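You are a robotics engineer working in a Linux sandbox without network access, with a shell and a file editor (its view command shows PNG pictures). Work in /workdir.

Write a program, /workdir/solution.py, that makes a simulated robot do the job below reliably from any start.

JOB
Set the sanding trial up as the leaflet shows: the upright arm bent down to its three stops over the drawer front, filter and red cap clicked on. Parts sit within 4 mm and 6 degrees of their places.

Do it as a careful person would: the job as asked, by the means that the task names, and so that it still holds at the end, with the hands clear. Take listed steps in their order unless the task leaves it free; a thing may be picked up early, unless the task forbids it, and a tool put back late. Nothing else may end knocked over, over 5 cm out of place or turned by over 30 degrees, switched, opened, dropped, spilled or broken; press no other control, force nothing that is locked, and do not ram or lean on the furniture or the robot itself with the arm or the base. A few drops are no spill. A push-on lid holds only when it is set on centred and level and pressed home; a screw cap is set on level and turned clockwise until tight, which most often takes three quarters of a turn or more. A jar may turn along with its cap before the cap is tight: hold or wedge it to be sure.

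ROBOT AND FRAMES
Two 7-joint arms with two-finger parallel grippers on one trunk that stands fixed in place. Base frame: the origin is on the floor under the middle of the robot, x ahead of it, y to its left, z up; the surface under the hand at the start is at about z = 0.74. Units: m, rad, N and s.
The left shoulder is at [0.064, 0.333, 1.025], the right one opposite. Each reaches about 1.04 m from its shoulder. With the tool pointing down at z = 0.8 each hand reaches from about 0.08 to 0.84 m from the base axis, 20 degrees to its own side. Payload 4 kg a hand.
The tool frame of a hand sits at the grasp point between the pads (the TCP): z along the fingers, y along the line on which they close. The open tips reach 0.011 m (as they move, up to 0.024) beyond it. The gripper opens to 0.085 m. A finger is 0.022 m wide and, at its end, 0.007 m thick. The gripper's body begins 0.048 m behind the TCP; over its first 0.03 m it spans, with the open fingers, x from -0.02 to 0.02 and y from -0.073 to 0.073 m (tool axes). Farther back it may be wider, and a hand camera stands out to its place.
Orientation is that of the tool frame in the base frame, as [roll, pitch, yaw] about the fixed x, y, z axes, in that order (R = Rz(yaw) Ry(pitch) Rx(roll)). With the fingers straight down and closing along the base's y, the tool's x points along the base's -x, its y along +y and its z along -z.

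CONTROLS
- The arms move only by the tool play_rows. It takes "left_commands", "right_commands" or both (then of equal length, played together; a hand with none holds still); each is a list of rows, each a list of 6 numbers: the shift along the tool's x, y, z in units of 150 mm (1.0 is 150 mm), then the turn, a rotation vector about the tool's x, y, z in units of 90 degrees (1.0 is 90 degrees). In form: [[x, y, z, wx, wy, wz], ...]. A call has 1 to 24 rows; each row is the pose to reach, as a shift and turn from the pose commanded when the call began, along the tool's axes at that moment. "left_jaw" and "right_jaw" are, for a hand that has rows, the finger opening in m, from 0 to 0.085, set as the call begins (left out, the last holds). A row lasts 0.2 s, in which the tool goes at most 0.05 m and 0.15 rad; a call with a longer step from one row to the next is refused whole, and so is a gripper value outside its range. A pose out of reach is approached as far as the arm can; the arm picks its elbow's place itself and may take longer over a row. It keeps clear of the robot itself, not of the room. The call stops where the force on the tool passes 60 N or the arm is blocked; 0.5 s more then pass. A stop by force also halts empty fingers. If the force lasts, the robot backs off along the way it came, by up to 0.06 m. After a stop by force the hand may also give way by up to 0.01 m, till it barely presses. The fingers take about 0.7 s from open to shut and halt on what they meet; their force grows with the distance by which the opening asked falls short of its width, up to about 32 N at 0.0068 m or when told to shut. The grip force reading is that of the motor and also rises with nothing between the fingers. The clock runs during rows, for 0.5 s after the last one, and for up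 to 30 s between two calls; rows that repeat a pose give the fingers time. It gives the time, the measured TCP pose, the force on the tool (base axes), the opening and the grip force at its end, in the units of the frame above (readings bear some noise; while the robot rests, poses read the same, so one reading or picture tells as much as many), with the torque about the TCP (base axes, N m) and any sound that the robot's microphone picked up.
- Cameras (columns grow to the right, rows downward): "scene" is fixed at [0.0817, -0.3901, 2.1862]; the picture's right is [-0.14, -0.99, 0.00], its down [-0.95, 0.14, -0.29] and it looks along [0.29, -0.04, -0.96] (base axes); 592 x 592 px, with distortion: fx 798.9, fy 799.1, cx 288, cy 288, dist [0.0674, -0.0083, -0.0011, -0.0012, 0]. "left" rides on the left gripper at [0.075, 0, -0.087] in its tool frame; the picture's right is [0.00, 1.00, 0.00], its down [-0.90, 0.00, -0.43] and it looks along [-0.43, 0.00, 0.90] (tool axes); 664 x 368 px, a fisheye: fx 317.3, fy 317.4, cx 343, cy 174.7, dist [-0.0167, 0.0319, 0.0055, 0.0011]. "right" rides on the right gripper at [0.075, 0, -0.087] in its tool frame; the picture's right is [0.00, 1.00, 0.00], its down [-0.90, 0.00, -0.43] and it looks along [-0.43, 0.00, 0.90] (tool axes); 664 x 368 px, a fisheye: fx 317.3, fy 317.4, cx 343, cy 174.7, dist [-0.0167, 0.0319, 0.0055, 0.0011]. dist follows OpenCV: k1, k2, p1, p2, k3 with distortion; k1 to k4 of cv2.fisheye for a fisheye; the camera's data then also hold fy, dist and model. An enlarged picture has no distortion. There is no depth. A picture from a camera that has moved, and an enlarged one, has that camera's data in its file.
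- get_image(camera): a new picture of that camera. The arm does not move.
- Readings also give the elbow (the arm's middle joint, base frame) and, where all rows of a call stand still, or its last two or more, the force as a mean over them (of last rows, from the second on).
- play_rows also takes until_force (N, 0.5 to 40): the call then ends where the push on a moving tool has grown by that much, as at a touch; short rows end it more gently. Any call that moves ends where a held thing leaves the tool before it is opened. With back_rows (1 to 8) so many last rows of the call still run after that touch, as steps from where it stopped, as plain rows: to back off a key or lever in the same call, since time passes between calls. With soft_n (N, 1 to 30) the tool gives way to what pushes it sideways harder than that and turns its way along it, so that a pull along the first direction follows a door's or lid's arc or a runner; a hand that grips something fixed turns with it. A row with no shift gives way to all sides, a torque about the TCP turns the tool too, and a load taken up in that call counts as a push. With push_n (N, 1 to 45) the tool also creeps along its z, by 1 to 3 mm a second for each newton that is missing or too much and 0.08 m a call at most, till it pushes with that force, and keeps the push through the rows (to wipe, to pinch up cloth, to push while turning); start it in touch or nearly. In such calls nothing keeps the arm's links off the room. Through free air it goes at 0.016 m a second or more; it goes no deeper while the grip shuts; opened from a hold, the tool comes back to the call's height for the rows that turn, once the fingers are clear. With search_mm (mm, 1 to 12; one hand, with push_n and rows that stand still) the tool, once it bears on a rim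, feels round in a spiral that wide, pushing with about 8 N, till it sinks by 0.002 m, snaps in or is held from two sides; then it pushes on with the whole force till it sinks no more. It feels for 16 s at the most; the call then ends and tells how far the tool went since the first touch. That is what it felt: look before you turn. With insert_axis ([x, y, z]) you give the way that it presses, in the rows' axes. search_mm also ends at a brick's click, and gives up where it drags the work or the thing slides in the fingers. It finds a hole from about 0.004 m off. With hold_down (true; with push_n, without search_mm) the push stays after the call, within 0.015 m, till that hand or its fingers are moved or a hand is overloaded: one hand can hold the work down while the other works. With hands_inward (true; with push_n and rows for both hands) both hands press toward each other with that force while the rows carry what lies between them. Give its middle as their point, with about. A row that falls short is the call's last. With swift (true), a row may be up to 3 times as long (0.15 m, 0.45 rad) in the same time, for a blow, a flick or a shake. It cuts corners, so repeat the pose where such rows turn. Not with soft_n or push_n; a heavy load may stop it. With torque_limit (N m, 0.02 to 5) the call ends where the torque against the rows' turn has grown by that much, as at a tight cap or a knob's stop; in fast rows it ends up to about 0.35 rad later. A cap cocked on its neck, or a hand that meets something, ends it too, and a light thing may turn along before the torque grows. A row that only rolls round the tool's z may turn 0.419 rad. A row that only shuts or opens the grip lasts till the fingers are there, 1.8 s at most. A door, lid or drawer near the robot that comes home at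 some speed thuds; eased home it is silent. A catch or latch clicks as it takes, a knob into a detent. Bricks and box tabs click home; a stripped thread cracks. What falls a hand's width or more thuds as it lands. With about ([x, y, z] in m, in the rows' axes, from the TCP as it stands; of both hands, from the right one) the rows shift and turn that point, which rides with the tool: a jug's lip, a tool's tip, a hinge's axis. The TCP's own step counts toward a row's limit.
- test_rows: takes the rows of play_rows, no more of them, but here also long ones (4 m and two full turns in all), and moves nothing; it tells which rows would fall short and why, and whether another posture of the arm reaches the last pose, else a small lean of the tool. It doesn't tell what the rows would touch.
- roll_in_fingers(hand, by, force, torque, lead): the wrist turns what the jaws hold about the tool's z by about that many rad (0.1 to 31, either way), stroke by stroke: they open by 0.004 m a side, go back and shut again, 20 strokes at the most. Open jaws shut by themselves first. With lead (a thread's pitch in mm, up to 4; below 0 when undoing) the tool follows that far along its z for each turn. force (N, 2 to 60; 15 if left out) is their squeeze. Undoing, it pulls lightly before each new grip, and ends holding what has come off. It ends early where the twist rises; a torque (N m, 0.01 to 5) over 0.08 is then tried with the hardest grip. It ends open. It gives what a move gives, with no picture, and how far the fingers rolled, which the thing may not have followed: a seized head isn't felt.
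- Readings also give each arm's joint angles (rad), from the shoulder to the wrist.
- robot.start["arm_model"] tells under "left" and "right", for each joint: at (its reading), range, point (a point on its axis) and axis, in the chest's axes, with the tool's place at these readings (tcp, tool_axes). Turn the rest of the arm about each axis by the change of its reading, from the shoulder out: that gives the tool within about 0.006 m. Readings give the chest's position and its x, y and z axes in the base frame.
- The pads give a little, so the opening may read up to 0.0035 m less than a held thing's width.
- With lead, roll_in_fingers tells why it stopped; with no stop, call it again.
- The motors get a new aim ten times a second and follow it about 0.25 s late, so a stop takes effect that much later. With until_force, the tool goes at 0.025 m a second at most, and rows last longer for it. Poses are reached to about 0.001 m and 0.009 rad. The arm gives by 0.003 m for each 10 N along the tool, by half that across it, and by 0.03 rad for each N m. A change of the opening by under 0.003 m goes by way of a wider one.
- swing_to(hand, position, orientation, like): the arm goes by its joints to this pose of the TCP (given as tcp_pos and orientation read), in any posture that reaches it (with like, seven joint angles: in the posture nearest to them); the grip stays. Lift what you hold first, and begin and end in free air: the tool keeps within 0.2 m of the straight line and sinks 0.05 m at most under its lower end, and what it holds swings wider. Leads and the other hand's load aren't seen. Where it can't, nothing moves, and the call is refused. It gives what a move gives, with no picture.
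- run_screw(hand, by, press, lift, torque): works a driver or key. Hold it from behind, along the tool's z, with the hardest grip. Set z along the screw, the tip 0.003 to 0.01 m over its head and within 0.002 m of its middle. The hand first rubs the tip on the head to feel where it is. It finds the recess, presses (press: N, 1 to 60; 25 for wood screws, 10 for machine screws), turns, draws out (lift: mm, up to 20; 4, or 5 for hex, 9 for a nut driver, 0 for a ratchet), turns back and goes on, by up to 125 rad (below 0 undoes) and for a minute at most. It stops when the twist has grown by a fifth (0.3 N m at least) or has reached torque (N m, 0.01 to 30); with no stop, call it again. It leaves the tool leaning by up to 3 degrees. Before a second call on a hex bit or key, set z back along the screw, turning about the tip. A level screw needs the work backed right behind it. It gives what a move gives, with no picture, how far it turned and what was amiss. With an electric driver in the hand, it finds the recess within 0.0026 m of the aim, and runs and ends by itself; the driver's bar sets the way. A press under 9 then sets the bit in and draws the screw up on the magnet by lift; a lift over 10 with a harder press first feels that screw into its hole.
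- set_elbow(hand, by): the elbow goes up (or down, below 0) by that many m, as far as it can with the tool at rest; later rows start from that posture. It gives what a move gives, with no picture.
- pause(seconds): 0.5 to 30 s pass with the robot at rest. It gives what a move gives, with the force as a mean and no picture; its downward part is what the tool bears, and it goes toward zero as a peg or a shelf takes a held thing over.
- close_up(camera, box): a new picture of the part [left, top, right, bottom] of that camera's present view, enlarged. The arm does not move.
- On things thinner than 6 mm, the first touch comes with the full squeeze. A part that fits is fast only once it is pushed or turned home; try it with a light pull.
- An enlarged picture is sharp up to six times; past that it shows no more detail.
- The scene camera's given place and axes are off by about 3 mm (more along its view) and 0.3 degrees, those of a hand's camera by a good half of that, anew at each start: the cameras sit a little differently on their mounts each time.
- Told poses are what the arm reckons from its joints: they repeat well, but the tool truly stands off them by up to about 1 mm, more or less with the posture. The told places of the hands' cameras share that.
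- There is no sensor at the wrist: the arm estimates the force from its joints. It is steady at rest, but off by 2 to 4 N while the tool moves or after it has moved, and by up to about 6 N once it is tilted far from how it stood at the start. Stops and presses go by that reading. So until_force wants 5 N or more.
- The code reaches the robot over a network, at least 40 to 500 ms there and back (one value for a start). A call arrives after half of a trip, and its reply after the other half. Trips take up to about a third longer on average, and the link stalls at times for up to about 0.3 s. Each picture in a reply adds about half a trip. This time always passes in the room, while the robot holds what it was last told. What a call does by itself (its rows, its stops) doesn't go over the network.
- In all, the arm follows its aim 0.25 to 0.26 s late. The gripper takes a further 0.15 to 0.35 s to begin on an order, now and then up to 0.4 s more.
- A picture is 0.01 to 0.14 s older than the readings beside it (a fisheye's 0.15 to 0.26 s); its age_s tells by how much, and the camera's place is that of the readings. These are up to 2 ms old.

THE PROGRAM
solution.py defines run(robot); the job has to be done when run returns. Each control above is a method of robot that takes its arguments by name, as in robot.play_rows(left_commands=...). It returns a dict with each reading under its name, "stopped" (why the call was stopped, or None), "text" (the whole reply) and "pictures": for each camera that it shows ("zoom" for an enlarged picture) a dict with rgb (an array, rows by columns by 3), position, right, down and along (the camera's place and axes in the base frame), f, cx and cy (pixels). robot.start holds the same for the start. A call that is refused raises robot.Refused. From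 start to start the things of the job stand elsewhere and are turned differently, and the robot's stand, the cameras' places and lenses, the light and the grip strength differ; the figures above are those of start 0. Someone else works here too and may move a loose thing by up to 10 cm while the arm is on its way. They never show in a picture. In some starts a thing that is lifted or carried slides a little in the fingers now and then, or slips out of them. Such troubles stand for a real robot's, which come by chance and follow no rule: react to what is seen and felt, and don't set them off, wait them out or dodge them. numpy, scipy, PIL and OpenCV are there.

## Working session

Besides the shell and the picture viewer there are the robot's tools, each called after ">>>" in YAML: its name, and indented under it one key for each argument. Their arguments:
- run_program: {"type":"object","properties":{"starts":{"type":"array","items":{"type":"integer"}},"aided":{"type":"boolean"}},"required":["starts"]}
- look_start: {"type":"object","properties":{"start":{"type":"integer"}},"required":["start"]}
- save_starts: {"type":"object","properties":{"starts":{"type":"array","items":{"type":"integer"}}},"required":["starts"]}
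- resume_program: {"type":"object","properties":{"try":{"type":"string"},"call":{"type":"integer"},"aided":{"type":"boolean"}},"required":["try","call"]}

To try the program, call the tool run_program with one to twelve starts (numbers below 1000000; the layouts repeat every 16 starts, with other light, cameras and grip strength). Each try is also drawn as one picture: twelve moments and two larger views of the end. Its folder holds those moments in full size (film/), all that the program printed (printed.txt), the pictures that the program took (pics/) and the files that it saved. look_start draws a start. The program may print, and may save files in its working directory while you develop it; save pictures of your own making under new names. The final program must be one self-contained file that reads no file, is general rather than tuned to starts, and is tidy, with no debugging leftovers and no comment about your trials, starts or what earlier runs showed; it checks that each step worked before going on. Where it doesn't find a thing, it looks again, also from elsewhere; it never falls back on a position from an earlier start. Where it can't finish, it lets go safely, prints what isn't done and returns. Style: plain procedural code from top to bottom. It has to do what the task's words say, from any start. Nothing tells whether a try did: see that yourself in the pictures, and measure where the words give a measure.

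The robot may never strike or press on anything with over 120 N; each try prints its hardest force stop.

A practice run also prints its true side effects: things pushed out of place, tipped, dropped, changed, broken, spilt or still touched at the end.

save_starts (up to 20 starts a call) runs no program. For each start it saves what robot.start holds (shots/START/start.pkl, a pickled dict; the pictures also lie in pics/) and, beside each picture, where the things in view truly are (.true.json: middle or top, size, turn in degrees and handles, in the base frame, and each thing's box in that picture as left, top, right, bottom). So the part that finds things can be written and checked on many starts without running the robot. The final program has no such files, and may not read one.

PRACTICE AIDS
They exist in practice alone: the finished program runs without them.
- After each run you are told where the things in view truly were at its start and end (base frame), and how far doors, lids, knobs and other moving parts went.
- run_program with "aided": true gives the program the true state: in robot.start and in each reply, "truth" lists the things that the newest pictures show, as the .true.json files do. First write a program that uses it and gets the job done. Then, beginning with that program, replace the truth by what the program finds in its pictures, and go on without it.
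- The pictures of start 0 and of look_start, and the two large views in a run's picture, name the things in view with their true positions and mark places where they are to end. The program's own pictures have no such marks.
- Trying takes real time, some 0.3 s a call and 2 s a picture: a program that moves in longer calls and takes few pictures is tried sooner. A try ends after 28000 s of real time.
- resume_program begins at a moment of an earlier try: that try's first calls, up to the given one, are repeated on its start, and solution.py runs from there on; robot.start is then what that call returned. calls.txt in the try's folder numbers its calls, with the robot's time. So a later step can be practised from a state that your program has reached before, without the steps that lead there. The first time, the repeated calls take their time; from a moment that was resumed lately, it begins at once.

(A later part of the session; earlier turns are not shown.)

```bash
cd /workdir && ls src my runs && cat mk.sh && cat src/10_head.py src/20_kin.py
```

```text
my:
a.png
fake.py
geo.py
grid0.png
grid1.png
grid2.png
grid3.png
l1.png
l2.png
l3.png
lib.py
mont.py
t1.py
t2.py
t3.py
t4.py
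t5.py
t6.py
t7.py
tab.py

runs:
002_start1
003_start7
004_start8
005_start5
006_start10
006_start4
007_start0
007_start10
007_start14
007_start15
007_start2
007_start9

src:
10_head.py
20_kin.py
30_world.py
40_motion.py
50_cam.py
55_look.py
base0.py
dev_collect.py
dev_log.py
kin0.py
#!/bin/bash
# usage: mk.sh [dev file ...]
cd /workdir; cat src/[0-9]*.py "$@" > solution.py; python3 -c "import ast;ast.parse(open('/workdir/solution.py').read())"
"""Sets the sanding trial up as its leaflet shows.

Order of work: back fence, four bench dogs, drawer front, the model arm bent to its three
stops, dust filter, two ring weights, keeper cap.

Poses are 4 x 4 matrices in the base frame. Fixed measures of the kit are given in the bed's
frame: origin on the floor under the middle of the bed, x toward the model arm, y toward the
leaflet, z up. A part's own frame has z pointing up when the part is in its place.
"""
from types import SimpleNamespace

import cv2
import numpy as np
from scipy.optimize import least_squares
from scipy.sparse.csgraph import dijkstra
from scipy.spatial.transform import Rotation

HANDS = ("left", "right")
X, Y, Z = np.eye(3)
DEG = np.pi / 180

TABLE_Z, BOARD_Z, BLOCK_Z, BED_Z = 0.740, 0.752, 0.766, 0.768
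FENCE_HOLES = np.array([[-0.095, 0.008, BED_Z], [0.005, 0.008, BED_Z]])
DOG_HOLES = np.array([[0.039, -0.030, BED_Z], [-0.129, -0.030, BED_Z],
                      [0.005, -0.068, BED_Z], [-0.095, -0.068, BED_Z]])
BED_HOLES = np.vstack([FENCE_HOLES, DOG_HOLES])
BLOCK_HOLES = np.array([[0.195, -0.100, BLOCK_Z], [0.240, -0.100, BLOCK_Z], [0.195, -0.055, BLOCK_Z],
                        [0.240, -0.055, BLOCK_Z], [-0.290, -0.050, BLOCK_Z], [-0.290, 0.050, BLOCK_Z]])
NEST = np.array([-0.045, -0.030, BED_Z])

# The model arm: its lowest pivot, the lengths of its two links, and its three stops.
SHOULDER = np.array([0.122, 0.0, 0.802])
LINKS = (0.145, 0.125)
STOPS = np.array([20, 90, 70]) * DEG

# What the program knows about the robot and the bench.
S = SimpleNamespace()


class Trouble(Exception):
    """An attempt at a step did not work out."""


# ---------------------------------------------------------------- poses

def frame(place=(0, 0, 0), axes=np.eye(3)):
    pose = np.eye(4)
    pose[:3, :3], pose[:3, 3] = axes, place
    return pose


def turn(vector):
    return frame(axes=Rotation.from_rotvec(vector).as_matrix())


def apply(pose, points):
    return np.asarray(points) @ pose[:3, :3].T + pose[:3, 3]


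def shifted(pose, by):
    return frame(by) @ pose


def unit(vectors):
    return vectors / (np.linalg.norm(vectors, axis=-1, keepdims=True) + 1e-12)


def turn_between(first, second):
    """Rotation vector, in the first pose's axes, that leads to the second pose."""
    return Rotation.from_matrix(first[:3, :3].T @ second[:3, :3]).as_rotvec()


def between(first, second, share):
    pose = first @ turn(share * turn_between(first, second))
    pose[:3, 3] += share * (second[:3, 3] - first[:3, 3])
    return pose


def tool_axes(yaw, pitch=0.0):
    """Fingers down with the camera on the side of yaw; a positive pitch raises the camera."""
    return turn(Z * yaw) @ turn(X * np.pi) @ turn(Y * pitch)


def on_bed(*points):
    return apply(S.bed, np.squeeze(points))


def in_bed(points):
    return apply(np.linalg.inv(S.bed), points)


def tip_reach(opening):
    """How far the finger tips stand out beyond the TCP."""
    return np.sqrt(0.0571 ** 2 - (opening / 2 - 0.0049) ** 2) - 0.0328


# ---------------------------------------------------------------- the robot's arms

def joints(hand):
    return np.array(S.reading[hand + "_joint angles"])


def tool(hand):
    axes = Rotation.from_euler("xyz", S.reading[hand + "_orientation"]).as_matrix()
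    return frame(S.reading[hand + "_tcp_pos"], axes)


def other(hand):
    return HANDS[1 - HANDS.index(hand)]


def read_arm(hand):
    model = S.reading["arm_model"][hand]
    chest = frame(S.reading["chest position"], np.array(S.reading["chest axes"]).T)
    return SimpleNamespace(at=np.array(model["at"]), limits=np.array(model["range"]),
                           points=apply(chest, model["point"]),
                           axes=unit(np.array(model["axis"]) @ chest[:3, :3].T),
                           tool=chest @ frame(model["tcp"], np.array(model["tool_axes"]).T))


def chain(hand, postures):
    """Tool poses, joint points and joint axes for an array of postures."""
    arm = S.arms[hand]
    count = len(postures)
    axes, shift = np.tile(np.eye(3), (count, 1, 1)), np.zeros((count, 3))
    points, directions = [], []
    for point, axis, angle in zip(arm.points, arm.axes, (postures - arm.at).T):
        points.append(axes @ point + shift)
        directions.append(axes @ axis)
        skew = np.cross(np.eye(3), axis)
        angle = angle[:, None, None]
        axes = axes @ (np.eye(3) + np.sin(angle) * skew + (1 - np.cos(angle)) * (skew @ skew))
        shift = points[-1] - axes @ point
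    poses = np.tile(np.eye(4), (count, 1, 1))
    poses[:, :3, :3], poses[:, :3, 3] = axes, shift
    return poses @ arm.tool, np.stack(points, 1), np.stack(directions, 1)


def follow(hand, postures, goals, steps=4):
    """The postures that reach the goal poses with the least joint motion, and which got there."""
    for step in range(steps + 1):
        poses, points, axes = chain(hand, postures)
        twist = Rotation.from_matrix(goals[:, :3, :3] @ poses[:, :3, :3].transpose(0, 2, 1)).as_rotvec()
        miss = np.hstack([goals[:, :3, 3] - poses[:, :3, 3], twist])
        if step == steps:
            return postures, np.linalg.norm(miss, axis=1) < 0.002
        rates = np.concatenate([np.cross(axes, poses[:, None, :3, 3] - points), axes], 2)
        square = rates.transpose(0, 2, 1) @ rates + 1e-4 * np.eye(6)
        change = (rates @ np.linalg.solve(square, miss[..., None]))[..., 0]
        postures = postures + change / np.maximum(1, np.abs(change).max(1, keepdims=True) / 0.4)


def limit_room(hand, postures):
    low, high = S.arms[hand].limits.T
    return np.minimum(postures - low, high - postures).min(-1)


def zyz_angles(axes, sign):
    return np.stack([np.arctan2(sign * axes[:, 1, 2], sign * axes[:, 0, 2]),
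                     sign * np.arccos(np.clip(axes[:, 2, 2], -1, 1)),
                     np.arctan2(sign * axes[:, 2, 1], -sign * axes[:, 2, 0])], 1)


def postures_for(hand, goals):
    """Postures with a raised elbow that reach the goals: (index of the goal, posture, swivel)."""
    points = S.arms[hand].points
    upper, fore = np.linalg.norm(points[3] - points[1]), np.linalg.norm(points[5] - points[3])
    shoulder = np.append(points[0, :2], points[1, 2])
    line = goals[:, :3, 3] - np.linalg.norm(S.arms[hand].tool[:3, 3] - points[5]) * goals[:, :3, 2] - shoulder
    span = np.linalg.norm(line, axis=1)
    index, swivel = np.meshgrid(np.flatnonzero((span > 0.23) & (span < upper + fore - 0.004)),
                                np.arange(-60, 61, 15) * DEG)
    index, swivel = index.ravel(), swivel.ravel()
    if not len(index):
        return index, np.zeros((0, 7)), swivel
    line, span = line[index], span[index, None]
    side = unit(np.cross(Z, line))
    hinge = np.cos(swivel)[:, None] * side + np.sin(swivel)[:, None] * np.cross(unit(line), side)
    lead = (upper ** 2 + span ** 2 - fore ** 2) / (2 * upper * span)
    first = lead * unit(line) + np.sqrt(1 - lead ** 2) * np.cross(unit(line), hinge)
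    second = unit(line - upper * first)
    bend = np.arccos(np.clip((first * second).sum(1, keepdims=True), -1, 1))
    at_shoulder = np.stack([np.cross(hinge, first), hinge, first], 2)
    at_wrist = np.stack([np.cross(hinge, second), hinge, second], 1) @ (goals[index, :3, :3] * [-1, -1, 1])
    sense = np.sign(S.arms[hand].axes[0, 2])
    seeds = np.vstack([np.hstack([zyz_angles(at_shoulder, a), bend, zyz_angles(at_wrist, b)])
                       for a in (1, -1) for b in (1, -1)]) * [sense, 1, -sense, 1, -sense, 1, -sense]
    index, swivel = np.tile(index, 4), np.tile(swivel, 4)
    keep = (limit_room(hand, seeds) > 0.03) & (np.abs(seeds[:, 2]) < 2.3)
    index, seeds, swivel = index[keep], seeds[keep], swivel[keep]
    if not len(index):
        return index, seeds, swivel
    postures, reached = follow(hand, seeds, goals[index], 3)
    return index[reached], postures[reached], swivel[reached]


def hand_balls(opening):
    """Spheres (x, y, z, radius) that enclose the gripper, in the tool frame."""
    tip, half = tip_reach(opening), opening / 2
    balls = [(0.075, 0, -0.104, 0.028), (0.045, 0, -0.118, 0.020), (-0.042, 0, -0.091, 0.022),
             (-0.042, 0, -0.110, 0.022), (0, 0, -0.070, 0.030), (0, 0, -0.108, 0.047),
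             (0, 0, -0.150, 0.050), (0, 0, -0.195, 0.050), (0.055, 0, -0.149, 0.024)]
    for side in (-1, 1):
        balls += [(x, side * (half + 0.0037), tip - 0.0037, 0.0037) for x in (-0.0075, 0, 0.0075)]
        balls += [(x, side * (half + 0.0065), tip - back, 0.0065)
                  for x in (-0.005, 0.005) for back in (0.013, 0.023, 0.033)]
        balls += [(x, side * (half + 0.016), tip - 0.047, 0.014) for x in (-0.007, 0.007)]
        balls += [(0, side * (half / 2 + 0.035), tip / 2 - 0.058, 0.021), (0, side * 0.055, -0.073, 0.023),
                  (0, side * (half / 2 + 0.012), -0.045, 0.022), (0.056, side * 0.030, -0.149, 0.025)]
    return np.array(balls)


ARM_RADII = np.array([0.062, 0.066, 0.072, 0.088, 0.072, 0.062, 0.060, 0.068, 0.080, 0.064])


def arm_balls(poses, points):
    """Centres of the spheres that enclose the upper arm, the forearm and the wrist."""
    shoulder, elbow, wrist = points[:, 1], points[:, 3], points[:, 5]
    return np.stack([shoulder + share * (elbow - shoulder) for share in (0.45, 0.65, 0.83, 1)]
                    + [elbow + share * (wrist - elbow) for share in (0.2, 0.4, 0.6, 0.8, 1)]
                    + [wrist + 0.06 * poses[:, :3, 2]], 1)
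```

```bash
cd /workdir && cat src/30_world.py src/40_motion.py
```

```text
# ---------------------------------------------------------------- what is in the way

def solid(pose, half, radius=0.0):
    """A box with these half sizes, grown by the radius in its x-y plane (so also a cylinder)."""
    return np.concatenate([np.linalg.inv(pose)[:3].ravel(), half, [radius]])


def bed_box(x, y, z):
    low, high = np.array([x, y, z]).T
    return solid(S.bed @ frame((low + high) / 2), (high - low) / 2)


def distances(points, solids):
    """Distance from each point to each solid; the solids make the last axis."""
    solids = np.asarray(solids, np.float32)
    poses = solids[:, :12].reshape(-1, 3, 4)
    flat = points.reshape(-1, 3).astype(np.float32)
    x, y, z = (np.maximum(np.abs(flat @ poses[:, i, :3].T + poses[:, i, 3]) - solids[:, 12 + i], 0)
               for i in range(3))
    across = np.maximum(np.sqrt(x * x + y * y) - solids[:, 15], 0)
    return np.sqrt(across * across + z * z).reshape(points.shape[:-1] + (len(solids),))


def link_frames(angles):
    """Frames of the model arm's upper arm, forearm and head: at the pivot, z along the link."""
    upper = S.bed @ frame(SHOULDER) @ turn(-Y * angles[0])
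    fore = upper @ frame(Z * LINKS[0]) @ turn(-Y * angles[1])
    return upper, fore, fore @ frame(Z * LINKS[1]) @ turn(-Y * angles[2]) @ frame(Y * NEST[1])


def link_solids(angles):
    """The solids of the model arm, as one list for each of its three links."""
    upper, fore, head = link_frames(angles)
    across = turn(X * np.pi / 2)
    return ([solid(upper @ frame([0, 0.021, 0.073]), [0, 0, 0.06], 0.019),
             solid(upper @ frame([0, 0.042, LINKS[0]]) @ across, [0, 0, 0.047], 0.025)],
            [solid(fore @ frame([0, 0.065, 0.063]), [0, 0, 0.05], 0.017),
             solid(fore @ frame([0, 0.065, LINKS[1]]) @ across, [0, 0, 0.023], 0.023),
             solid(fore @ frame([0, 0.018, LINKS[1]]) @ across, [0, 0, 0.026], 0.013)],
            [solid(head @ across, [0, 0, 0.026], 0.021),
             solid(head @ frame(Z * 0.043), [0, 0, 0.032], 0.026),
             solid(head @ frame(Z * 0.087), [0.04, 0.025, 0.013]),
             solid(head @ frame([0.05, 0, 0.0665]), [0.03, 0.014, 0.0055]),
             solid(head @ frame([0.062, 0, 0.055]), [0, 0, 0.006], 0.009),
             solid(head @ frame(-Z * 0.021), [0, 0, 0.003], 0.017),
             solid(head @ frame(-Z * 0.042), [0, 0, 0.02], 0.004)])


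def leaflet_solid():
    return solid(S.leaflet @ turn(-X * 30 * DEG) @ frame([0, 0.03, 0.145]), [0.215, 0.032, 0.165])


def fixed_solids():
    """The bench and what stands on it for good. Until the bed is found, all that lies low."""
    if S.bed is None:
        return [solid(frame([1.3, 0, 0.6]), [1.1, 2, 0.58])]
    return [bed_box((-0.6, 1.6), (-0.22, 0.8), (0.6, TABLE_Z)),
            bed_box((-0.315, 0.265), (-0.13, 0.13), (0.7, BOARD_Z)),
            bed_box((-0.15, 0.15), (-0.1, 0.1), (0.7, BED_Z)),
            bed_box((0.177, 0.258), (-0.118, -0.037), (0.7, BLOCK_Z)),
            bed_box((-0.303, -0.277), (-0.08, 0.08), (0.7, BLOCK_Z)),
            bed_box((0.095, 0.149), (-0.004, 0.094), (0.7, 0.828)),
            bed_box((0.36, 1.2), (0.06, 0.5), (0.7, 0.775)),
            bed_box((0.28, 0.5), (0.32, 0.5), (0.7, 0.80)),
            bed_box((0.55, 1.4), (0.33, 0.8), (0.7, 1.03)),
            bed_box((-2, 2), (0.6, 0.9), (0, 2)),
            solid(S.rail, [0.023, 0.1, 0.009]), leaflet_solid()]


def scene_solids(skip=()):
    """Everything on the bench, but for the parts to skip."""
    if S.bed is None:
        return fixed_solids()
    parts = [part_solid(part) for part in S.parts if not any(part is one for one in skip)]
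    return fixed_solids() + sum(link_solids(S.bend), []) + parts


def body_solids(hand, posture=None):
    """The robot's trunk, the scene camera, and the other arm in the given posture or as it stands."""
    solids = [solid(frame([0, 0, 0.68]), [0.16, 0.48, 0.05]), solid(frame([-0.065, 0, 1.0]), [0, 0, 0.3], 0.05),
              solid(frame([-0.05, 0, 1.5]), [0.085, 0.095, 0.13])]
    solids += [solid(frame(np.append(S.arms[one].points[0, :2], 0.88)), [0, 0, 0.19], 0.065) for one in HANDS]
    solids += [solid(frame(S.lenses["scene"].pose[:3, 3]), [0, 0, 0.06], 0.06)]
    poses, points, _ = chain(other(hand), (joints(other(hand)) if posture is None else posture)[None])
    solids += [solid(frame(centre), [0, 0, radius], radius + 0.01)
               for centre, radius in zip(arm_balls(poses, points)[0], ARM_RADII)]
    return solids + [solid(poses[0] @ frame([0.01, 0, -0.09]), [0, 0, 0.13], 0.095)]


def hand_gaps(poses, balls, solids):
    """Least gap between the hand and each solid, for each tool pose."""
    centres = balls[:, :3] @ poses[..., :3, :3].swapaxes(-1, -2) + poses[..., None, :3, 3]
    return (distances(centres, solids) - balls[:, 3:]).min(-2)


def arm_gaps(hand, postures, solids):
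    """Least gap between the arm's links and each solid; the last is from upper arm to gripper."""
    poses, points, _ = chain(hand, postures)
    centres = arm_balls(poses, points)
    gripper = poses[:, :3, 3] - 0.08 * poses[:, :3, 2]
    return np.column_stack([(distances(centres, solids) - ARM_RADII[:, None]).min(1),
                            np.linalg.norm(centres[:, :3] - gripper[:, None], axis=2).min(1) - 0.18])


def load_balls(hand):
    """Spheres round the part in this hand, in the tool frame."""
    part = S.held[hand]
    if part is None:
        return np.zeros((0, 4))
    balls = np.array(KINDS[part.kind].balls)
    return np.column_stack([apply(part.in_hand, balls[:, :3]), balls[:, 3]])


# ---------------------------------------------------------------- moving

def note(reply):
    S.reading.update(reply)
    return reply


def opening_of(hand):
    return S.reading[hand + "_opening"]


def glide(hand, goals, step=0.04, jaw=None, rest=0, **options):
    """Move the tool along straight lines through the goal poses."""
    start = last = tool(hand)
    poses = []
    for goal in np.reshape(goals, (-1, 4, 4)):
        size = max(np.linalg.norm(goal[:3, 3] - last[:3, 3]) / step, np.linalg.norm(turn_between(last, goal)) / 0.12)
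        count = max(1, int(np.ceil(size)))
        poses += [between(last, goal, (i + 1) / count) for i in range(count)]
        last = goal
    poses += [last] * rest
    if jaw is not None:
        options[hand + "_jaw"] = float(np.clip(jaw, 0, 0.085))
    while True:
        rows = [np.append((pose[:3, 3] - start[:3, 3]) @ start[:3, :3] / 0.15,
                          turn_between(start, pose) / (np.pi / 2)).tolist() for pose in poses[:24]]
        reply = note(S.robot.play_rows(**{hand + "_commands": rows}, **options))
        start, poses = poses[:24][-1], poses[24:]
        if reply["stopped"] or not poses:
            return reply


def set_jaw(hand, opening):
    return note(S.robot.play_rows(**{hand + "_commands": [[0] * 6], hand + "_jaw": float(opening)}))


def settle(hand, goal, step=0.04):
    """Glide to the pose through free air and take out what error is left."""
    for _ in range(3):
        if glide(hand, goal, step)["stopped"]:
            raise Trouble("the hand met something on its way")
        error = np.linalg.norm(tool(hand)[:3, 3] - goal[:3, 3])
        if error < 0.0005 and np.linalg.norm(turn_between(tool(hand), goal)) < 0.008:
            return
    if error > 0.003:
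        raise Trouble("the hand did not reach its pose")


JOINT_WEIGHTS = np.array([1.0, 1.0, 0.7, 0.8, 0.6, 0.7, 0.5])


def free_gaps(hand, postures, solids):
    """Least gap between the whole arm, with what it holds, and each solid."""
    balls = np.vstack([hand_balls(opening_of(hand)), load_balls(hand)])
    gaps = arm_gaps(hand, postures, solids)
    gaps[:, :-1] = np.minimum(gaps[:, :-1], hand_gaps(chain(hand, postures)[0], balls, solids))
    return gaps


def find_route(hand, goal, solids, margin):
    """Postures from the present one to the goal, joined by clear straight lines in joint space."""
    ends = np.array([joints(hand), goal])
    end_gaps = free_gaps(hand, ends, solids)

    def clear(nodes, first, second):
        sweep = np.abs(nodes[first] - nodes[second]) @ [0.8, 0.8, 0.6, 0.6, 0.35, 0.35, 0.12]
        shares = np.linspace(0, 1, int(sweep / 0.025) + 3)
        needed = margin
        for node, away in ((first, shares * sweep), (second, (1 - shares) * sweep)):
            if node < 2:
                needed = np.minimum(needed, end_gaps[node] - 0.002 + 0.08 * away[:, None])
        return (free_gaps(hand, nodes[first] + shares[:, None] * (nodes[second] - nodes[first]), solids) > needed).all()

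    if clear(ends, 0, 1):
        return ends
    for spread in (0.0, 0.25, 0.6):
        shares = np.repeat([0, 0, 0.25, 0.5, 0.75, 1, 1], 16)[:, None]
        seeds = ends[0] + shares * (ends[1] - ends[0]) + spread * S.random.normal(size=(len(shares), 7))
        goals = chain(hand, seeds)[0]
        rise = S.random.uniform(0.03, 0.35, (len(goals), 1))
        goals[:, :3, 3] += rise * (Z + S.random.normal(size=(len(goals), 3)) * [0.5, 0.5, 0])
        seeds = np.vstack([follow(hand, seeds, goals)[0], S.parked[hand]])
        usable = (limit_room(hand, seeds) > 0.05) & (free_gaps(hand, seeds, solids).min(1) > margin)
        nodes = np.vstack([ends, seeds[usable]])
        lengths = np.linalg.norm((nodes[:, None] - nodes) * JOINT_WEIGHTS, axis=2) + 0.3
        checked = {(0, 1)}
        lengths[0, 1] = lengths[1, 0] = 0
        for _ in range(150):
            before = dijkstra(lengths, indices=1, return_predecessors=True)[1]
            if before[0] < 0:
                break
            route = [0]
            while route[-1] != 1:
                route.append(before[route[-1]])
            for edge in zip(route, route[1:]):
                if edge not in checked and not clear(nodes, *edge):
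                    lengths[edge] = lengths[edge[::-1]] = 0
                    break
                checked.add(edge)
            else:
                return nodes[route]
    return None


def swing(hand, start, goal):
    """Go straight in joint space, in pieces short enough for the tool to stay near its chord."""
    poses = chain(hand, np.linspace(start, goal, 9))[0]
    places = poses[:, :3, 3]
    bow = np.linalg.norm(places - np.linspace(places[0], places[-1], 9), axis=1).max()
    if bow > 0.1 or places[:, 2].min() < min(places[0, 2], places[-1, 2]) - 0.025:
        swing(hand, start, (start + goal) / 2)
        swing(hand, (start + goal) / 2, goal)
        return
    try:
        reply = note(S.robot.swing_to(hand=hand, position=places[-1].tolist(), like=goal.tolist(),
                                      orientation=Rotation.from_matrix(poses[-1, :3, :3]).as_euler("xyz").tolist()))
    except S.robot.Refused as refusal:
        raise Trouble(f"a swing was refused ({refusal})")
    if reply["stopped"] or np.linalg.norm(tool(hand)[:3, 3] - places[-1]) > 0.01:
        raise Trouble(f"a swing fell short ({reply['stopped']})")


def travel(hand, goal):
    """Bring the arm to this posture through free air, with the other arm out of the way."""
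    if S.busy not in (None, hand):
        park(S.busy)
    S.busy = hand
    solids = scene_solids([S.held[hand]]) + body_solids(hand)
    for margin in (0.03, 0.015):
        route = find_route(hand, goal, solids, margin)
        if route is not None:
            for posture in route[1:]:
                swing(hand, joints(hand), posture)
            return
    raise Trouble("there is no clear way for the arm")


def parking_posture(hand):
    """A posture with the hand high up and to its own side."""
    side = np.sign(S.arms[hand].points[0, 1])
    goals = np.array([shifted(tool_axes(side * 55 * DEG), [0.22, side * 0.58, 1.24])])
    _, postures, swivel = postures_for(hand, goals)
    return postures[np.argmin(np.abs(swivel) + np.abs(postures[:, [2, 4, 6]]).sum(1))]


def park(hand):
    if np.abs(joints(hand) - S.parked[hand])[[1, 3, 5]].max() > 0.1 or S.busy == hand:
        S.busy = None
        travel(hand, S.parked[hand])
    S.busy = None


def choose(options, opening, solids, hands=HANDS, least=0.0):
    """Pick the cheapest option that an arm can carry out. An option has a cost and a path of tool
    poses, which is entered from free air and then followed along straight lines. Returns the
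    option with its hand, its first posture and its whole cost filled in, or None."""
    if not options:
        return None
    paths = np.array([option.path for option in options])
    gaps = hand_gaps(paths, hand_balls(opening), solids)
    costs = np.array([option.cost for option in options])
    costs = costs + 3 * (np.clip(1 - gaps.min(1) / 0.008, 0, 1) ** 2).sum(1)
    fit = np.flatnonzero((gaps.min((1, 2)) > least) & (gaps[:, 0].min(1) > 0.012))
    fit = fit[np.argsort(costs[fit])]
    best = None
    for first in range(0, len(fit), 48):
        batch = fit[first:first + 48]
        if best is not None and costs[batch[0]] > best.total - 1.0:
            break
        for hand in hands:
            found = cheapest_posture(hand, paths[batch], costs[batch], solids)
            if found is not None and (best is None or found[0] < best.total):
                best = SimpleNamespace(**vars(options[batch[found[1]]]), hand=hand, total=found[0], posture=found[2])
    return best


def cheapest_posture(hand, paths, costs, solids):
    index, postures, swivel = postures_for(hand, paths[:, 0])
    if not len(index):
        return None
    tracks, sound = [postures], np.ones(len(index), bool)
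    for step in range(1, paths.shape[1]):
        postures, reached = follow(hand, postures, paths[index, step], 3)
        sound &= reached & (np.abs(postures - tracks[-1]).max(1) < 0.6)
        tracks.append(postures)
    tracks = np.stack(tracks, 1)
    room = limit_room(hand, tracks).min(1)
    totals = (costs[index] + 0.45 * np.linalg.norm((tracks[:, 0] - joints(hand)) * JOINT_WEIGHTS, axis=1)
              + 0.7 * swivel ** 2 + 5 * np.maximum(0.35 - room, 0) + 3 * np.maximum(0.7 - tracks[:, :, 3].min(1), 0)
              + 1.0 * (S.busy not in (None, hand)))
    order = np.flatnonzero(sound & (room > 0.08) & (tracks[:, :, 3].min(1) > 0.25))
    order = order[np.argsort(totals[order])]
    around = solids + body_solids(hand, S.parked[other(hand)])
    best = None
    for first in range(0, len(order), 60):
        batch = order[first:first + 60]
        if best is not None and totals[batch[0]] > best[0]:
            break
        gaps = arm_gaps(hand, tracks[batch].reshape(-1, 7), around).reshape(len(batch), -1).min(1)
        worth = np.where(gaps > 0.008, totals[batch] + 30 * np.maximum(0.04 - gaps, 0), np.inf)
        pick = np.argmin(worth)
        if np.isfinite(worth[pick]) and (best is None or worth[pick] < best[0]):
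            best = worth[pick], index[batch[pick]], tracks[batch[pick], 0]
    return best
```

```bash
cd /workdir && cat src/50_cam.py src/55_look.py src/dev_log.py src/dev_collect.py
```

```text
# ---------------------------------------------------------------- cameras

def as_view(picture, name):
    """A picture with its camera's pose (x right, y down, z along) and its lens."""
    axes = np.column_stack([picture["right"], picture["down"], picture["along"]])
    told = frame(picture["position"], Rotation.from_matrix(axes).as_matrix())
    return SimpleNamespace(name=name, rgb=np.asarray(picture["rgb"]), told=told, pose=told @ S.mounts[name],
                           focal=np.array([picture["f"], picture.get("fy", picture["f"])]),
                           centre=np.array([picture["cx"], picture["cy"]]),
                           model=picture.get("model"), dist=picture.get("dist"))


def project(view, points):
    local = (np.asarray(points) - view.pose[:3, 3]) @ view.pose[:3, :3]
    flat, depth = local[..., :2], local[..., 2:]
    if view.model == "fisheye":
        angle = np.arctan2(np.linalg.norm(flat, axis=-1, keepdims=True), depth)
        flat = unit(flat) * angle * np.polyval([*view.dist[::-1], 1], angle ** 2)
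    else:
        flat = flat / np.maximum(depth, 1e-3)
    if view.model == "radial":
        k1, k2, p1, p2, k3 = view.dist
        square = np.minimum((flat ** 2).sum(-1, keepdims=True), 1)
        flat = flat * (np.polyval([k3, k2, k1, 1], square) + 2 * (flat @ [p2, p1])[..., None]) + square * [p2, p1]
    return flat * view.focal + view.centre


def rays(view, pixels):
    flat = (np.asarray(pixels, float) - view.centre) / view.focal
    if view.model is None:
        return unit(np.concatenate([flat, np.ones_like(flat[..., :1])], -1)) @ view.pose[:3, :3].T
    guess = flat
    for _ in range(6):
        size = np.linalg.norm(guess, axis=-1, keepdims=True)
        angle = size if view.model == "fisheye" else np.arctan(size)
        along = np.concatenate([unit(guess) * np.sin(angle), np.cos(angle)], -1) @ view.pose[:3, :3].T
        guess = guess + flat - (project(view, view.pose[:3, 3] + along) - view.centre) / view.focal
    return along


def at_height(view, pixels, height):
    along = rays(view, pixels)
    return view.pose[:3, 3] + along * (height - view.pose[2, 3]) / np.minimum(along[..., 2:], -1e-3)


def inside(view, pixels, border=0):
    size = np.array(view.rgb.shape[1::-1])
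    return ((pixels >= border) & (pixels <= size - 1 - border)).all(-1)


def sample(view, image, points):
    """The image's values where the points appear; the points make a two-dimensional array."""
    return cv2.remap(image, project(view, points).astype(np.float32), None, cv2.INTER_LINEAR)


def snapshot(name):
    return as_view(S.robot.get_image(camera=name)["pictures"][name], name)


def camera_pose(hand):
    return tool(hand) @ S.lens_place[hand] @ S.mounts[hand]


def close_up(hand, points, margin):
    """An enlarged picture of the points, with a margin in metres round them."""
    lens = SimpleNamespace(**{**vars(S.lenses[hand]), "pose": camera_pose(hand)})
    points = np.reshape(points, (-1, 3))
    pixels = project(lens, (points[:, None] + margin * np.vstack([np.eye(3), -np.eye(3)])).reshape(-1, 3))
    size = np.array(lens.rgb.shape[1::-1])
    middle, half = (pixels.min(0) + pixels.max(0)) / 2, max(np.ptp(pixels, axis=0).max() / 2, 50)
    box = np.append(np.clip(middle - half, 0, size - 20), np.clip(middle + half, 20, size))
    return as_view(S.robot.close_up(camera=hand, box=box.tolist())["pictures"]["zoom"], hand)


def grey(view):
    return cv2.cvtColor(view.rgb, cv2.COLOR_RGB2GRAY).astype(np.float32)


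def grid(x, y, z, step):
    """Points on a level rectangle, as an array of rows."""
    columns, rows = np.meshgrid(np.arange(*x, step), np.arange(*y, step))
    return np.dstack([columns, rows, np.full_like(rows, z)])


def circle(radius, count=24, z=0.0):
    angles = np.arange(count) * 2 * np.pi / count
    return np.column_stack([radius * np.cos(angles), radius * np.sin(angles), np.full(count, z)])


def hidden(origin, points, solids, near=0.015):
    """Whether a solid stands between the origin and each point."""
    points = np.reshape(points, (-1, 3))
    back = origin - points
    lengths = np.linalg.norm(back, axis=1)[:, None, None]
    steps = near + (np.minimum(lengths, 0.55) - near) * np.linspace(0, 1, 45)[:, None] ** 1.5
    return distances(points[:, None] + steps * unit(back)[:, None], solids).min((1, 2)) < 0.003


# ---------------------------------------------------------------- finding the bed

def dark_spots(view, points):
    """Places among the grid of points (1 mm apart) that look like a hole in an even surface."""
    flat = np.log(sample(view, grey(view), points) + 5)
    rim = np.stack([np.roll(flat, np.round(offset[:2]).astype(int), (0, 1)) for offset in circle(9, 12)])
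    depth = np.partition(rim, 1, axis=0)[1] - cv2.GaussianBlur(flat, (0, 0), 1.8)
    peaks = (depth > 0.16) & (depth == cv2.dilate(depth, np.ones((13, 13)))) & (rim.std(0) < 0.5 * depth)
    return points[peaks][np.argsort(-depth[peaks])[:250]]


def yellowness(view):
    rgb = cv2.GaussianBlur(view.rgb.astype(np.float32), (0, 0), 1) + 5
    return np.log(rgb[..., 0] / rgb[..., 2])


def match_bed(view):
    """The bed's pose from the pattern of holes in this picture, and the number of holes that agree."""
    spots = dark_spots(view, grid((0.15, 0.95), (-0.95, 0.95), BED_Z, 0.001))
    spots = spots[:, 0] + 1j * spots[:, 1]
    holes = np.vstack([BED_HOLES, BLOCK_HOLES]) @ [1, 1j, 0]
    colour = yellowness(view)
    on, off = grid((-0.13, 0.06), (-0.085, 0.06), BED_Z, 0.02), grid((-0.28, 0.1), (-0.122, -0.115), BOARD_Z, 0.02)
    best = None, 0
    for a, b in ((0, 1), (2, 3), (4, 5), (0, 4), (1, 5), (0, 2), (1, 3), (3, 4), (2, 5), (0, 5), (1, 4)):
        spans = spots - spots[:, None]
        for i, j in zip(*np.nonzero(np.abs(np.abs(spans) - abs(holes[b] - holes[a])) < 0.004)):
            spin = np.exp(1j * np.angle(spans[i, j] / (holes[b] - holes[a])))
            misses = np.abs(spots - (spots[i] + (holes[:, None] - holes[a]) * spin))
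            found = misses.min(1) < np.repeat([0.005, 0.011], 6)
            if found[:6].sum() < 4 or found.sum() <= max(best[1], 4):
                continue
            seen, known = spots[misses.argmin(1)][found], holes[found]
            spin = np.exp(1j * np.angle(np.vdot(known - known.mean(), seen - seen.mean())))
            origin = seen.mean() - spin * known.mean()
            bed = frame([origin.real, origin.imag, 0]) @ turn(Z * np.angle(spin))
            contrast = np.median(sample(view, colour, apply(bed, off))) - np.median(sample(view, colour, apply(bed, on)))
            if contrast > 0.15 and bed[:3, 3] @ bed[:3, 1] > 0:
                best = bed, found.sum()
    return best


# ---------------------------------------------------------------- choosing views

def view_options(points, ranges, slant, unlike=(), solids=None):
    """Tool poses from which the points are in plain view, at best from the given slant to the
    vertical and from another side than the earlier views."""
    points = np.reshape(points, (-1, 3))
    middle = points.mean(0)
    solids = scene_solids() if solids is None else solids
    lens = S.lens_place["left"]
    options = []
    for rank, distance in enumerate(ranges):
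        for yaw in np.arange(0, 360, 15) * DEG:
            for pitch in np.array([-25, -12, 0, 12, 30, 45, 62]) * DEG:
                camera = tool_axes(yaw, pitch) @ lens
                sight = apply(turn(camera[:3, 0] * 4 * DEG), camera[:3, 2])
                origin = middle - distance * sight
                likeness = sum(max(0, 1 - np.arccos(np.clip(sight @ unit(middle - old), -1, 1)) / (42 * DEG))
                               for old in unlike)
                cost = 0.6 * rank + 2 * abs(np.arccos(-sight[2]) - slant) + 0.8 * max(pitch, 0) + 6 * likeness
                options.append(SimpleNamespace(cost=cost, origin=origin,
                                               path=[shifted(tool_axes(yaw, pitch), origin - camera[:3, 3])]))
    for option in options:
        option.cost += 8 * hidden(option.origin, points, solids).mean()
    return options


def go_look(points, ranges, slant=25 * DEG, unlike=(), hands=None, skip=()):
    """Bring a hand's camera to a view of the points, and return that hand."""
    options = view_options(points, ranges, slant, unlike, scene_solids(skip))
    choice = choose(options, 0.085, scene_solids(), hands or S.hands, least=0.03)
    if choice is None:
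        raise Trouble("no hand can get a view")
    travel(choice.hand, choice.posture)
    if opening_of(choice.hand) < 0.08 and S.held[choice.hand] is None:
        set_jaw(choice.hand, 0.085)
    return choice.hand


# ---------------------------------------------------------------- measuring the bed

def find_hole(view, guess, reach):
    """Middle of the hole within reach of the guess, in the guess's level plane, or None."""
    step, radius = 0.00025, 0.0043
    size = reach + 0.008
    points = guess + grid((-size, size), (-size, size), 0, step)
    if not inside(view, project(view, guess + circle(0.007, 8))).all():
        return None
    image = grey(view)
    pattern = (np.linalg.norm(grid((-0.007, 0.0071), (-0.007, 0.0071), 0, step), axis=2) > radius).astype(np.float32)
    _, score, _, (column, row) = cv2.minMaxLoc(cv2.matchTemplate(sample(view, image, points), pattern, cv2.TM_CCOEFF_NORMED))
    if score < 0.75:
        return None
    middle = points[row + len(pattern) // 2, column + len(pattern) // 2]
    spokes, radii = circle(1, 32), np.arange(0.003, 0.0058, 0.00005)
    profiles = cv2.GaussianBlur(sample(view, image, middle + spokes[:, None] * radii[:, None]), (9, 1), 2.5)
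    edges = radii[np.gradient(profiles, axis=1).argmax(1)]
    fit = least_squares(lambda p: (spokes[:, :2] @ p[:2] + p[2] - edges) * 1e3, [0, 0, radius],
                        loss="cauchy", f_scale=0.15)
    return middle + [*fit.x[:2], 0] if abs(fit.x[2] - radius) < 0.0007 else None


def small_move(values):
    return frame(values[:3] * 1e-3) @ turn(values[3:] * 1e-3)


def adjust_cameras():
    """Fit the bed's pose and the errors of the camera mounts to all sightings of the holes."""
    start = S.bed

    def unpack(values):
        bed = start @ small_move(np.array([values[0], values[1], 0, 0, 0, values[2]]))
        return bed, {"left": small_move(values[3:9]), "right": small_move(values[9:15])}

    def misses(values):
        bed, mounts = unpack(values)
        sags = values[15:].reshape(-1, 6)
        rows = [values[3:15] / 2.5, (sags / [0.5, 0.5, 0.5, 1, 1, 1]).ravel()]
        for (view, holes, pixels), sag in zip(S.sightings, sags):
            view.pose = view.told @ mounts[view.name] @ small_move(sag)
            rows.append((project(view, apply(bed, holes)) - pixels).ravel() / 0.5)
        return np.concatenate(rows)

    S.bed, mounts = unpack(least_squares(misses, np.zeros(15 + 6 * len(S.sightings)), loss="soft_l1", f_scale=2).x)
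    S.mounts.update(mounts)


def calibrate(hand):
    """Look at the bed's holes from several sides, to learn how this hand's camera really sits."""
    origins = []
    good = 0
    for _ in range(6):
        try:
            go_look(on_bed(BED_HOLES), [0.21, 0.27], 28 * DEG, origins, [hand])
        except Trouble:
            break
        view = close_up(hand, on_bed(BED_HOLES), 0.022)
        origins.append(view.pose[:3, 3])
        found = [find_hole(view, hole, 0.014) for hole in on_bed(BED_HOLES)]
        seen = [i for i, hole in enumerate(found) if hole is not None]
        if len(seen) >= 4:
            S.sightings.append((view, BED_HOLES[seen], project(view, [found[i] for i in seen])))
            adjust_cameras()
            good += 1
        if good == 4:
            break
    return good >= 3


def wake_up(robot):
    S.robot, S.reading, S.random = robot, dict(robot.start), np.random.default_rng(0)
    S.arms = {hand: read_arm(hand) for hand in HANDS}
    S.parked = {hand: parking_posture(hand) for hand in HANDS}
    S.mounts = {name: np.eye(4) for name in ("scene",) + HANDS}
    S.lenses = {name: as_view(robot.start["pictures"][name], name) for name in S.mounts}
    S.lens_place = {hand: np.linalg.inv(tool(hand)) @ S.lenses[hand].told for hand in HANDS}
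    S.held = dict.fromkeys(HANDS)
    S.bed, S.busy, S.parts, S.sightings, S.bend = None, None, [], [], np.zeros(3)


def find_bed():
    views = list(S.lenses.values())
    S.bed, count = max((match_bed(view) for view in views), key=lambda match: match[1])
    S.rail = S.bed @ frame([0.322, 0.185, TABLE_Z + 0.009])
    S.leaflet = S.bed @ frame([-0.05, 0.15, TABLE_Z])


import time, pickle, traceback
_log = open("log.txt", "w")
_t0 = time.time()
np.set_printoptions(precision=4, suppress=True, linewidth=200)
def log(*a):
    print(f"[{time.time()-_t0:5.0f}|{S.reading['clock'] if hasattr(S,'reading') else 0:5.0f}]", *a, file=_log, flush=True)
TRUTH = {}
class Spy:
    def __init__(self, robot):
        self.robot, self.start, self.Refused, self.n = robot, robot.start, robot.Refused, 0
        self.keep(robot.start)
    def keep(self, r):
        for t in r.get("truth") or []:
            TRUTH[(t["name"], tuple(t["centre"]))] = t
    def __getattr__(self, name):
        def call(**k):
            t = time.time()
            self.n += 1
            try:
                r = getattr(self.robot, name)(**k)
            except self.Refused as e:
                log(f"#{self.n}", name, "REFUSED", e); raise
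            self.keep(r)
            if r.get("truth") is not None: self.truth = r["truth"]
            h = k.get("hand") or k.get("camera") or ("left" if "left_commands" in k else "right")
            extra = ""
            if name == "swing_to":
                extra = f"{np.round(k['position'],3)} q {np.round(k['like'],2)} dq {np.abs(np.array(r[h+'_joint angles'])-k['like']).max():.2f}"
            if name == "play_rows":
                extra = f"n{len(k[h+'_commands'])} { {a:b for a,b in k.items() if 'commands' not in a} } at {in_bed(np.array(r[h+'_tcp_pos'])) if S.bed is not None else ''} F {r[h+'_force']} open {r[h+'_opening']} grip {r[h+'_finger_force']}"
            std = ("left_", "right_", "clock", "chest", "truth", "pictures", "text", "stopped", "arm_model", "left joints", "right joints")
            odd = {a: b for a, b in r.items() if not a.startswith(std)}
            log(f"#{self.n}", name, h, extra, r.get("stopped") or "", odd or "", f"{time.time()-t:.1f}s")
            return r
        return call
def part_solid(p): return solid(frame(p.pos),[0,0,0.03],0.02)
def run(robot):
    wake_up(Spy(robot)); find_bed()
    log('bed',S.bed[:3,3])
    S.hands=HANDS
    order=sorted(HANDS,key=lambda h:-np.linalg.norm(S.arms[h].points[0]-on_bed(NEST)))
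    for h in order: park(h)
    S.hands=[h for h in order if np.linalg.norm((S.arms[h].points[0]-on_bed(NEST))[:2])<0.8 and calibrate(h)]
    log('hands',S.hands,'bed',S.bed[:3,3],np.degrees(turn_between(np.eye(4),S.bed)[2]),[(S.mounts[h][:3,3]*1e3,turn_between(np.eye(4),S.mounts[h])*1e3) for h in HANDS])
    data=dict(bed=S.bed,mounts=S.mounts,survey=[],parts=[],sight=[(S.robot.n,v.name,v.told,h,p,v.focal,v.centre) for v,h,p in S.sightings])
    for spot in[(0.27,-0.06),(0.2,0.14),(0.03,0.1),(-0.02,-0.1),(-0.3,0)]:
        h=go_look(on_bed(np.array([*spot,BED_Z])+circle(0.06,6)),[0.34,0.40],20*DEG); snapshot(h); data['survey'].append(S.robot.n)
    S.robot.get_image(camera='scene')
    for t in list(TRUTH.values()):
        if t['name'] not in('bench dog','back fence','primed drawer front','ring weight','keeper cap','dust filter'): continue
        if t['name']=='bench dog' and t['tilt']==0 and any(p[0]['name']=='bench dog' and p[0]['tilt']==0 for p in data['parts']): continue
        c=np.array(t['centre']); big=t['size'][0]>0.1; o=[]; ns=[]
        try:
            for k in range(2):
                h=go_look(c+[0,0,0.01]+circle(0.06 if big else 0.012,4),[0.22,0.28],35*DEG,o)
                v=close_up(h,c,0.09 if big else 0.035); o.append(v.pose[:3,3]); ns.append((S.robot.n,h))
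        except Trouble as e: log('TROUBLE',e,t['name'])
        data['parts'].append((t,ns))
    data['truth']=TRUTH
    pickle.dump(data,open('data.pkl','wb'))
    log('end')
```

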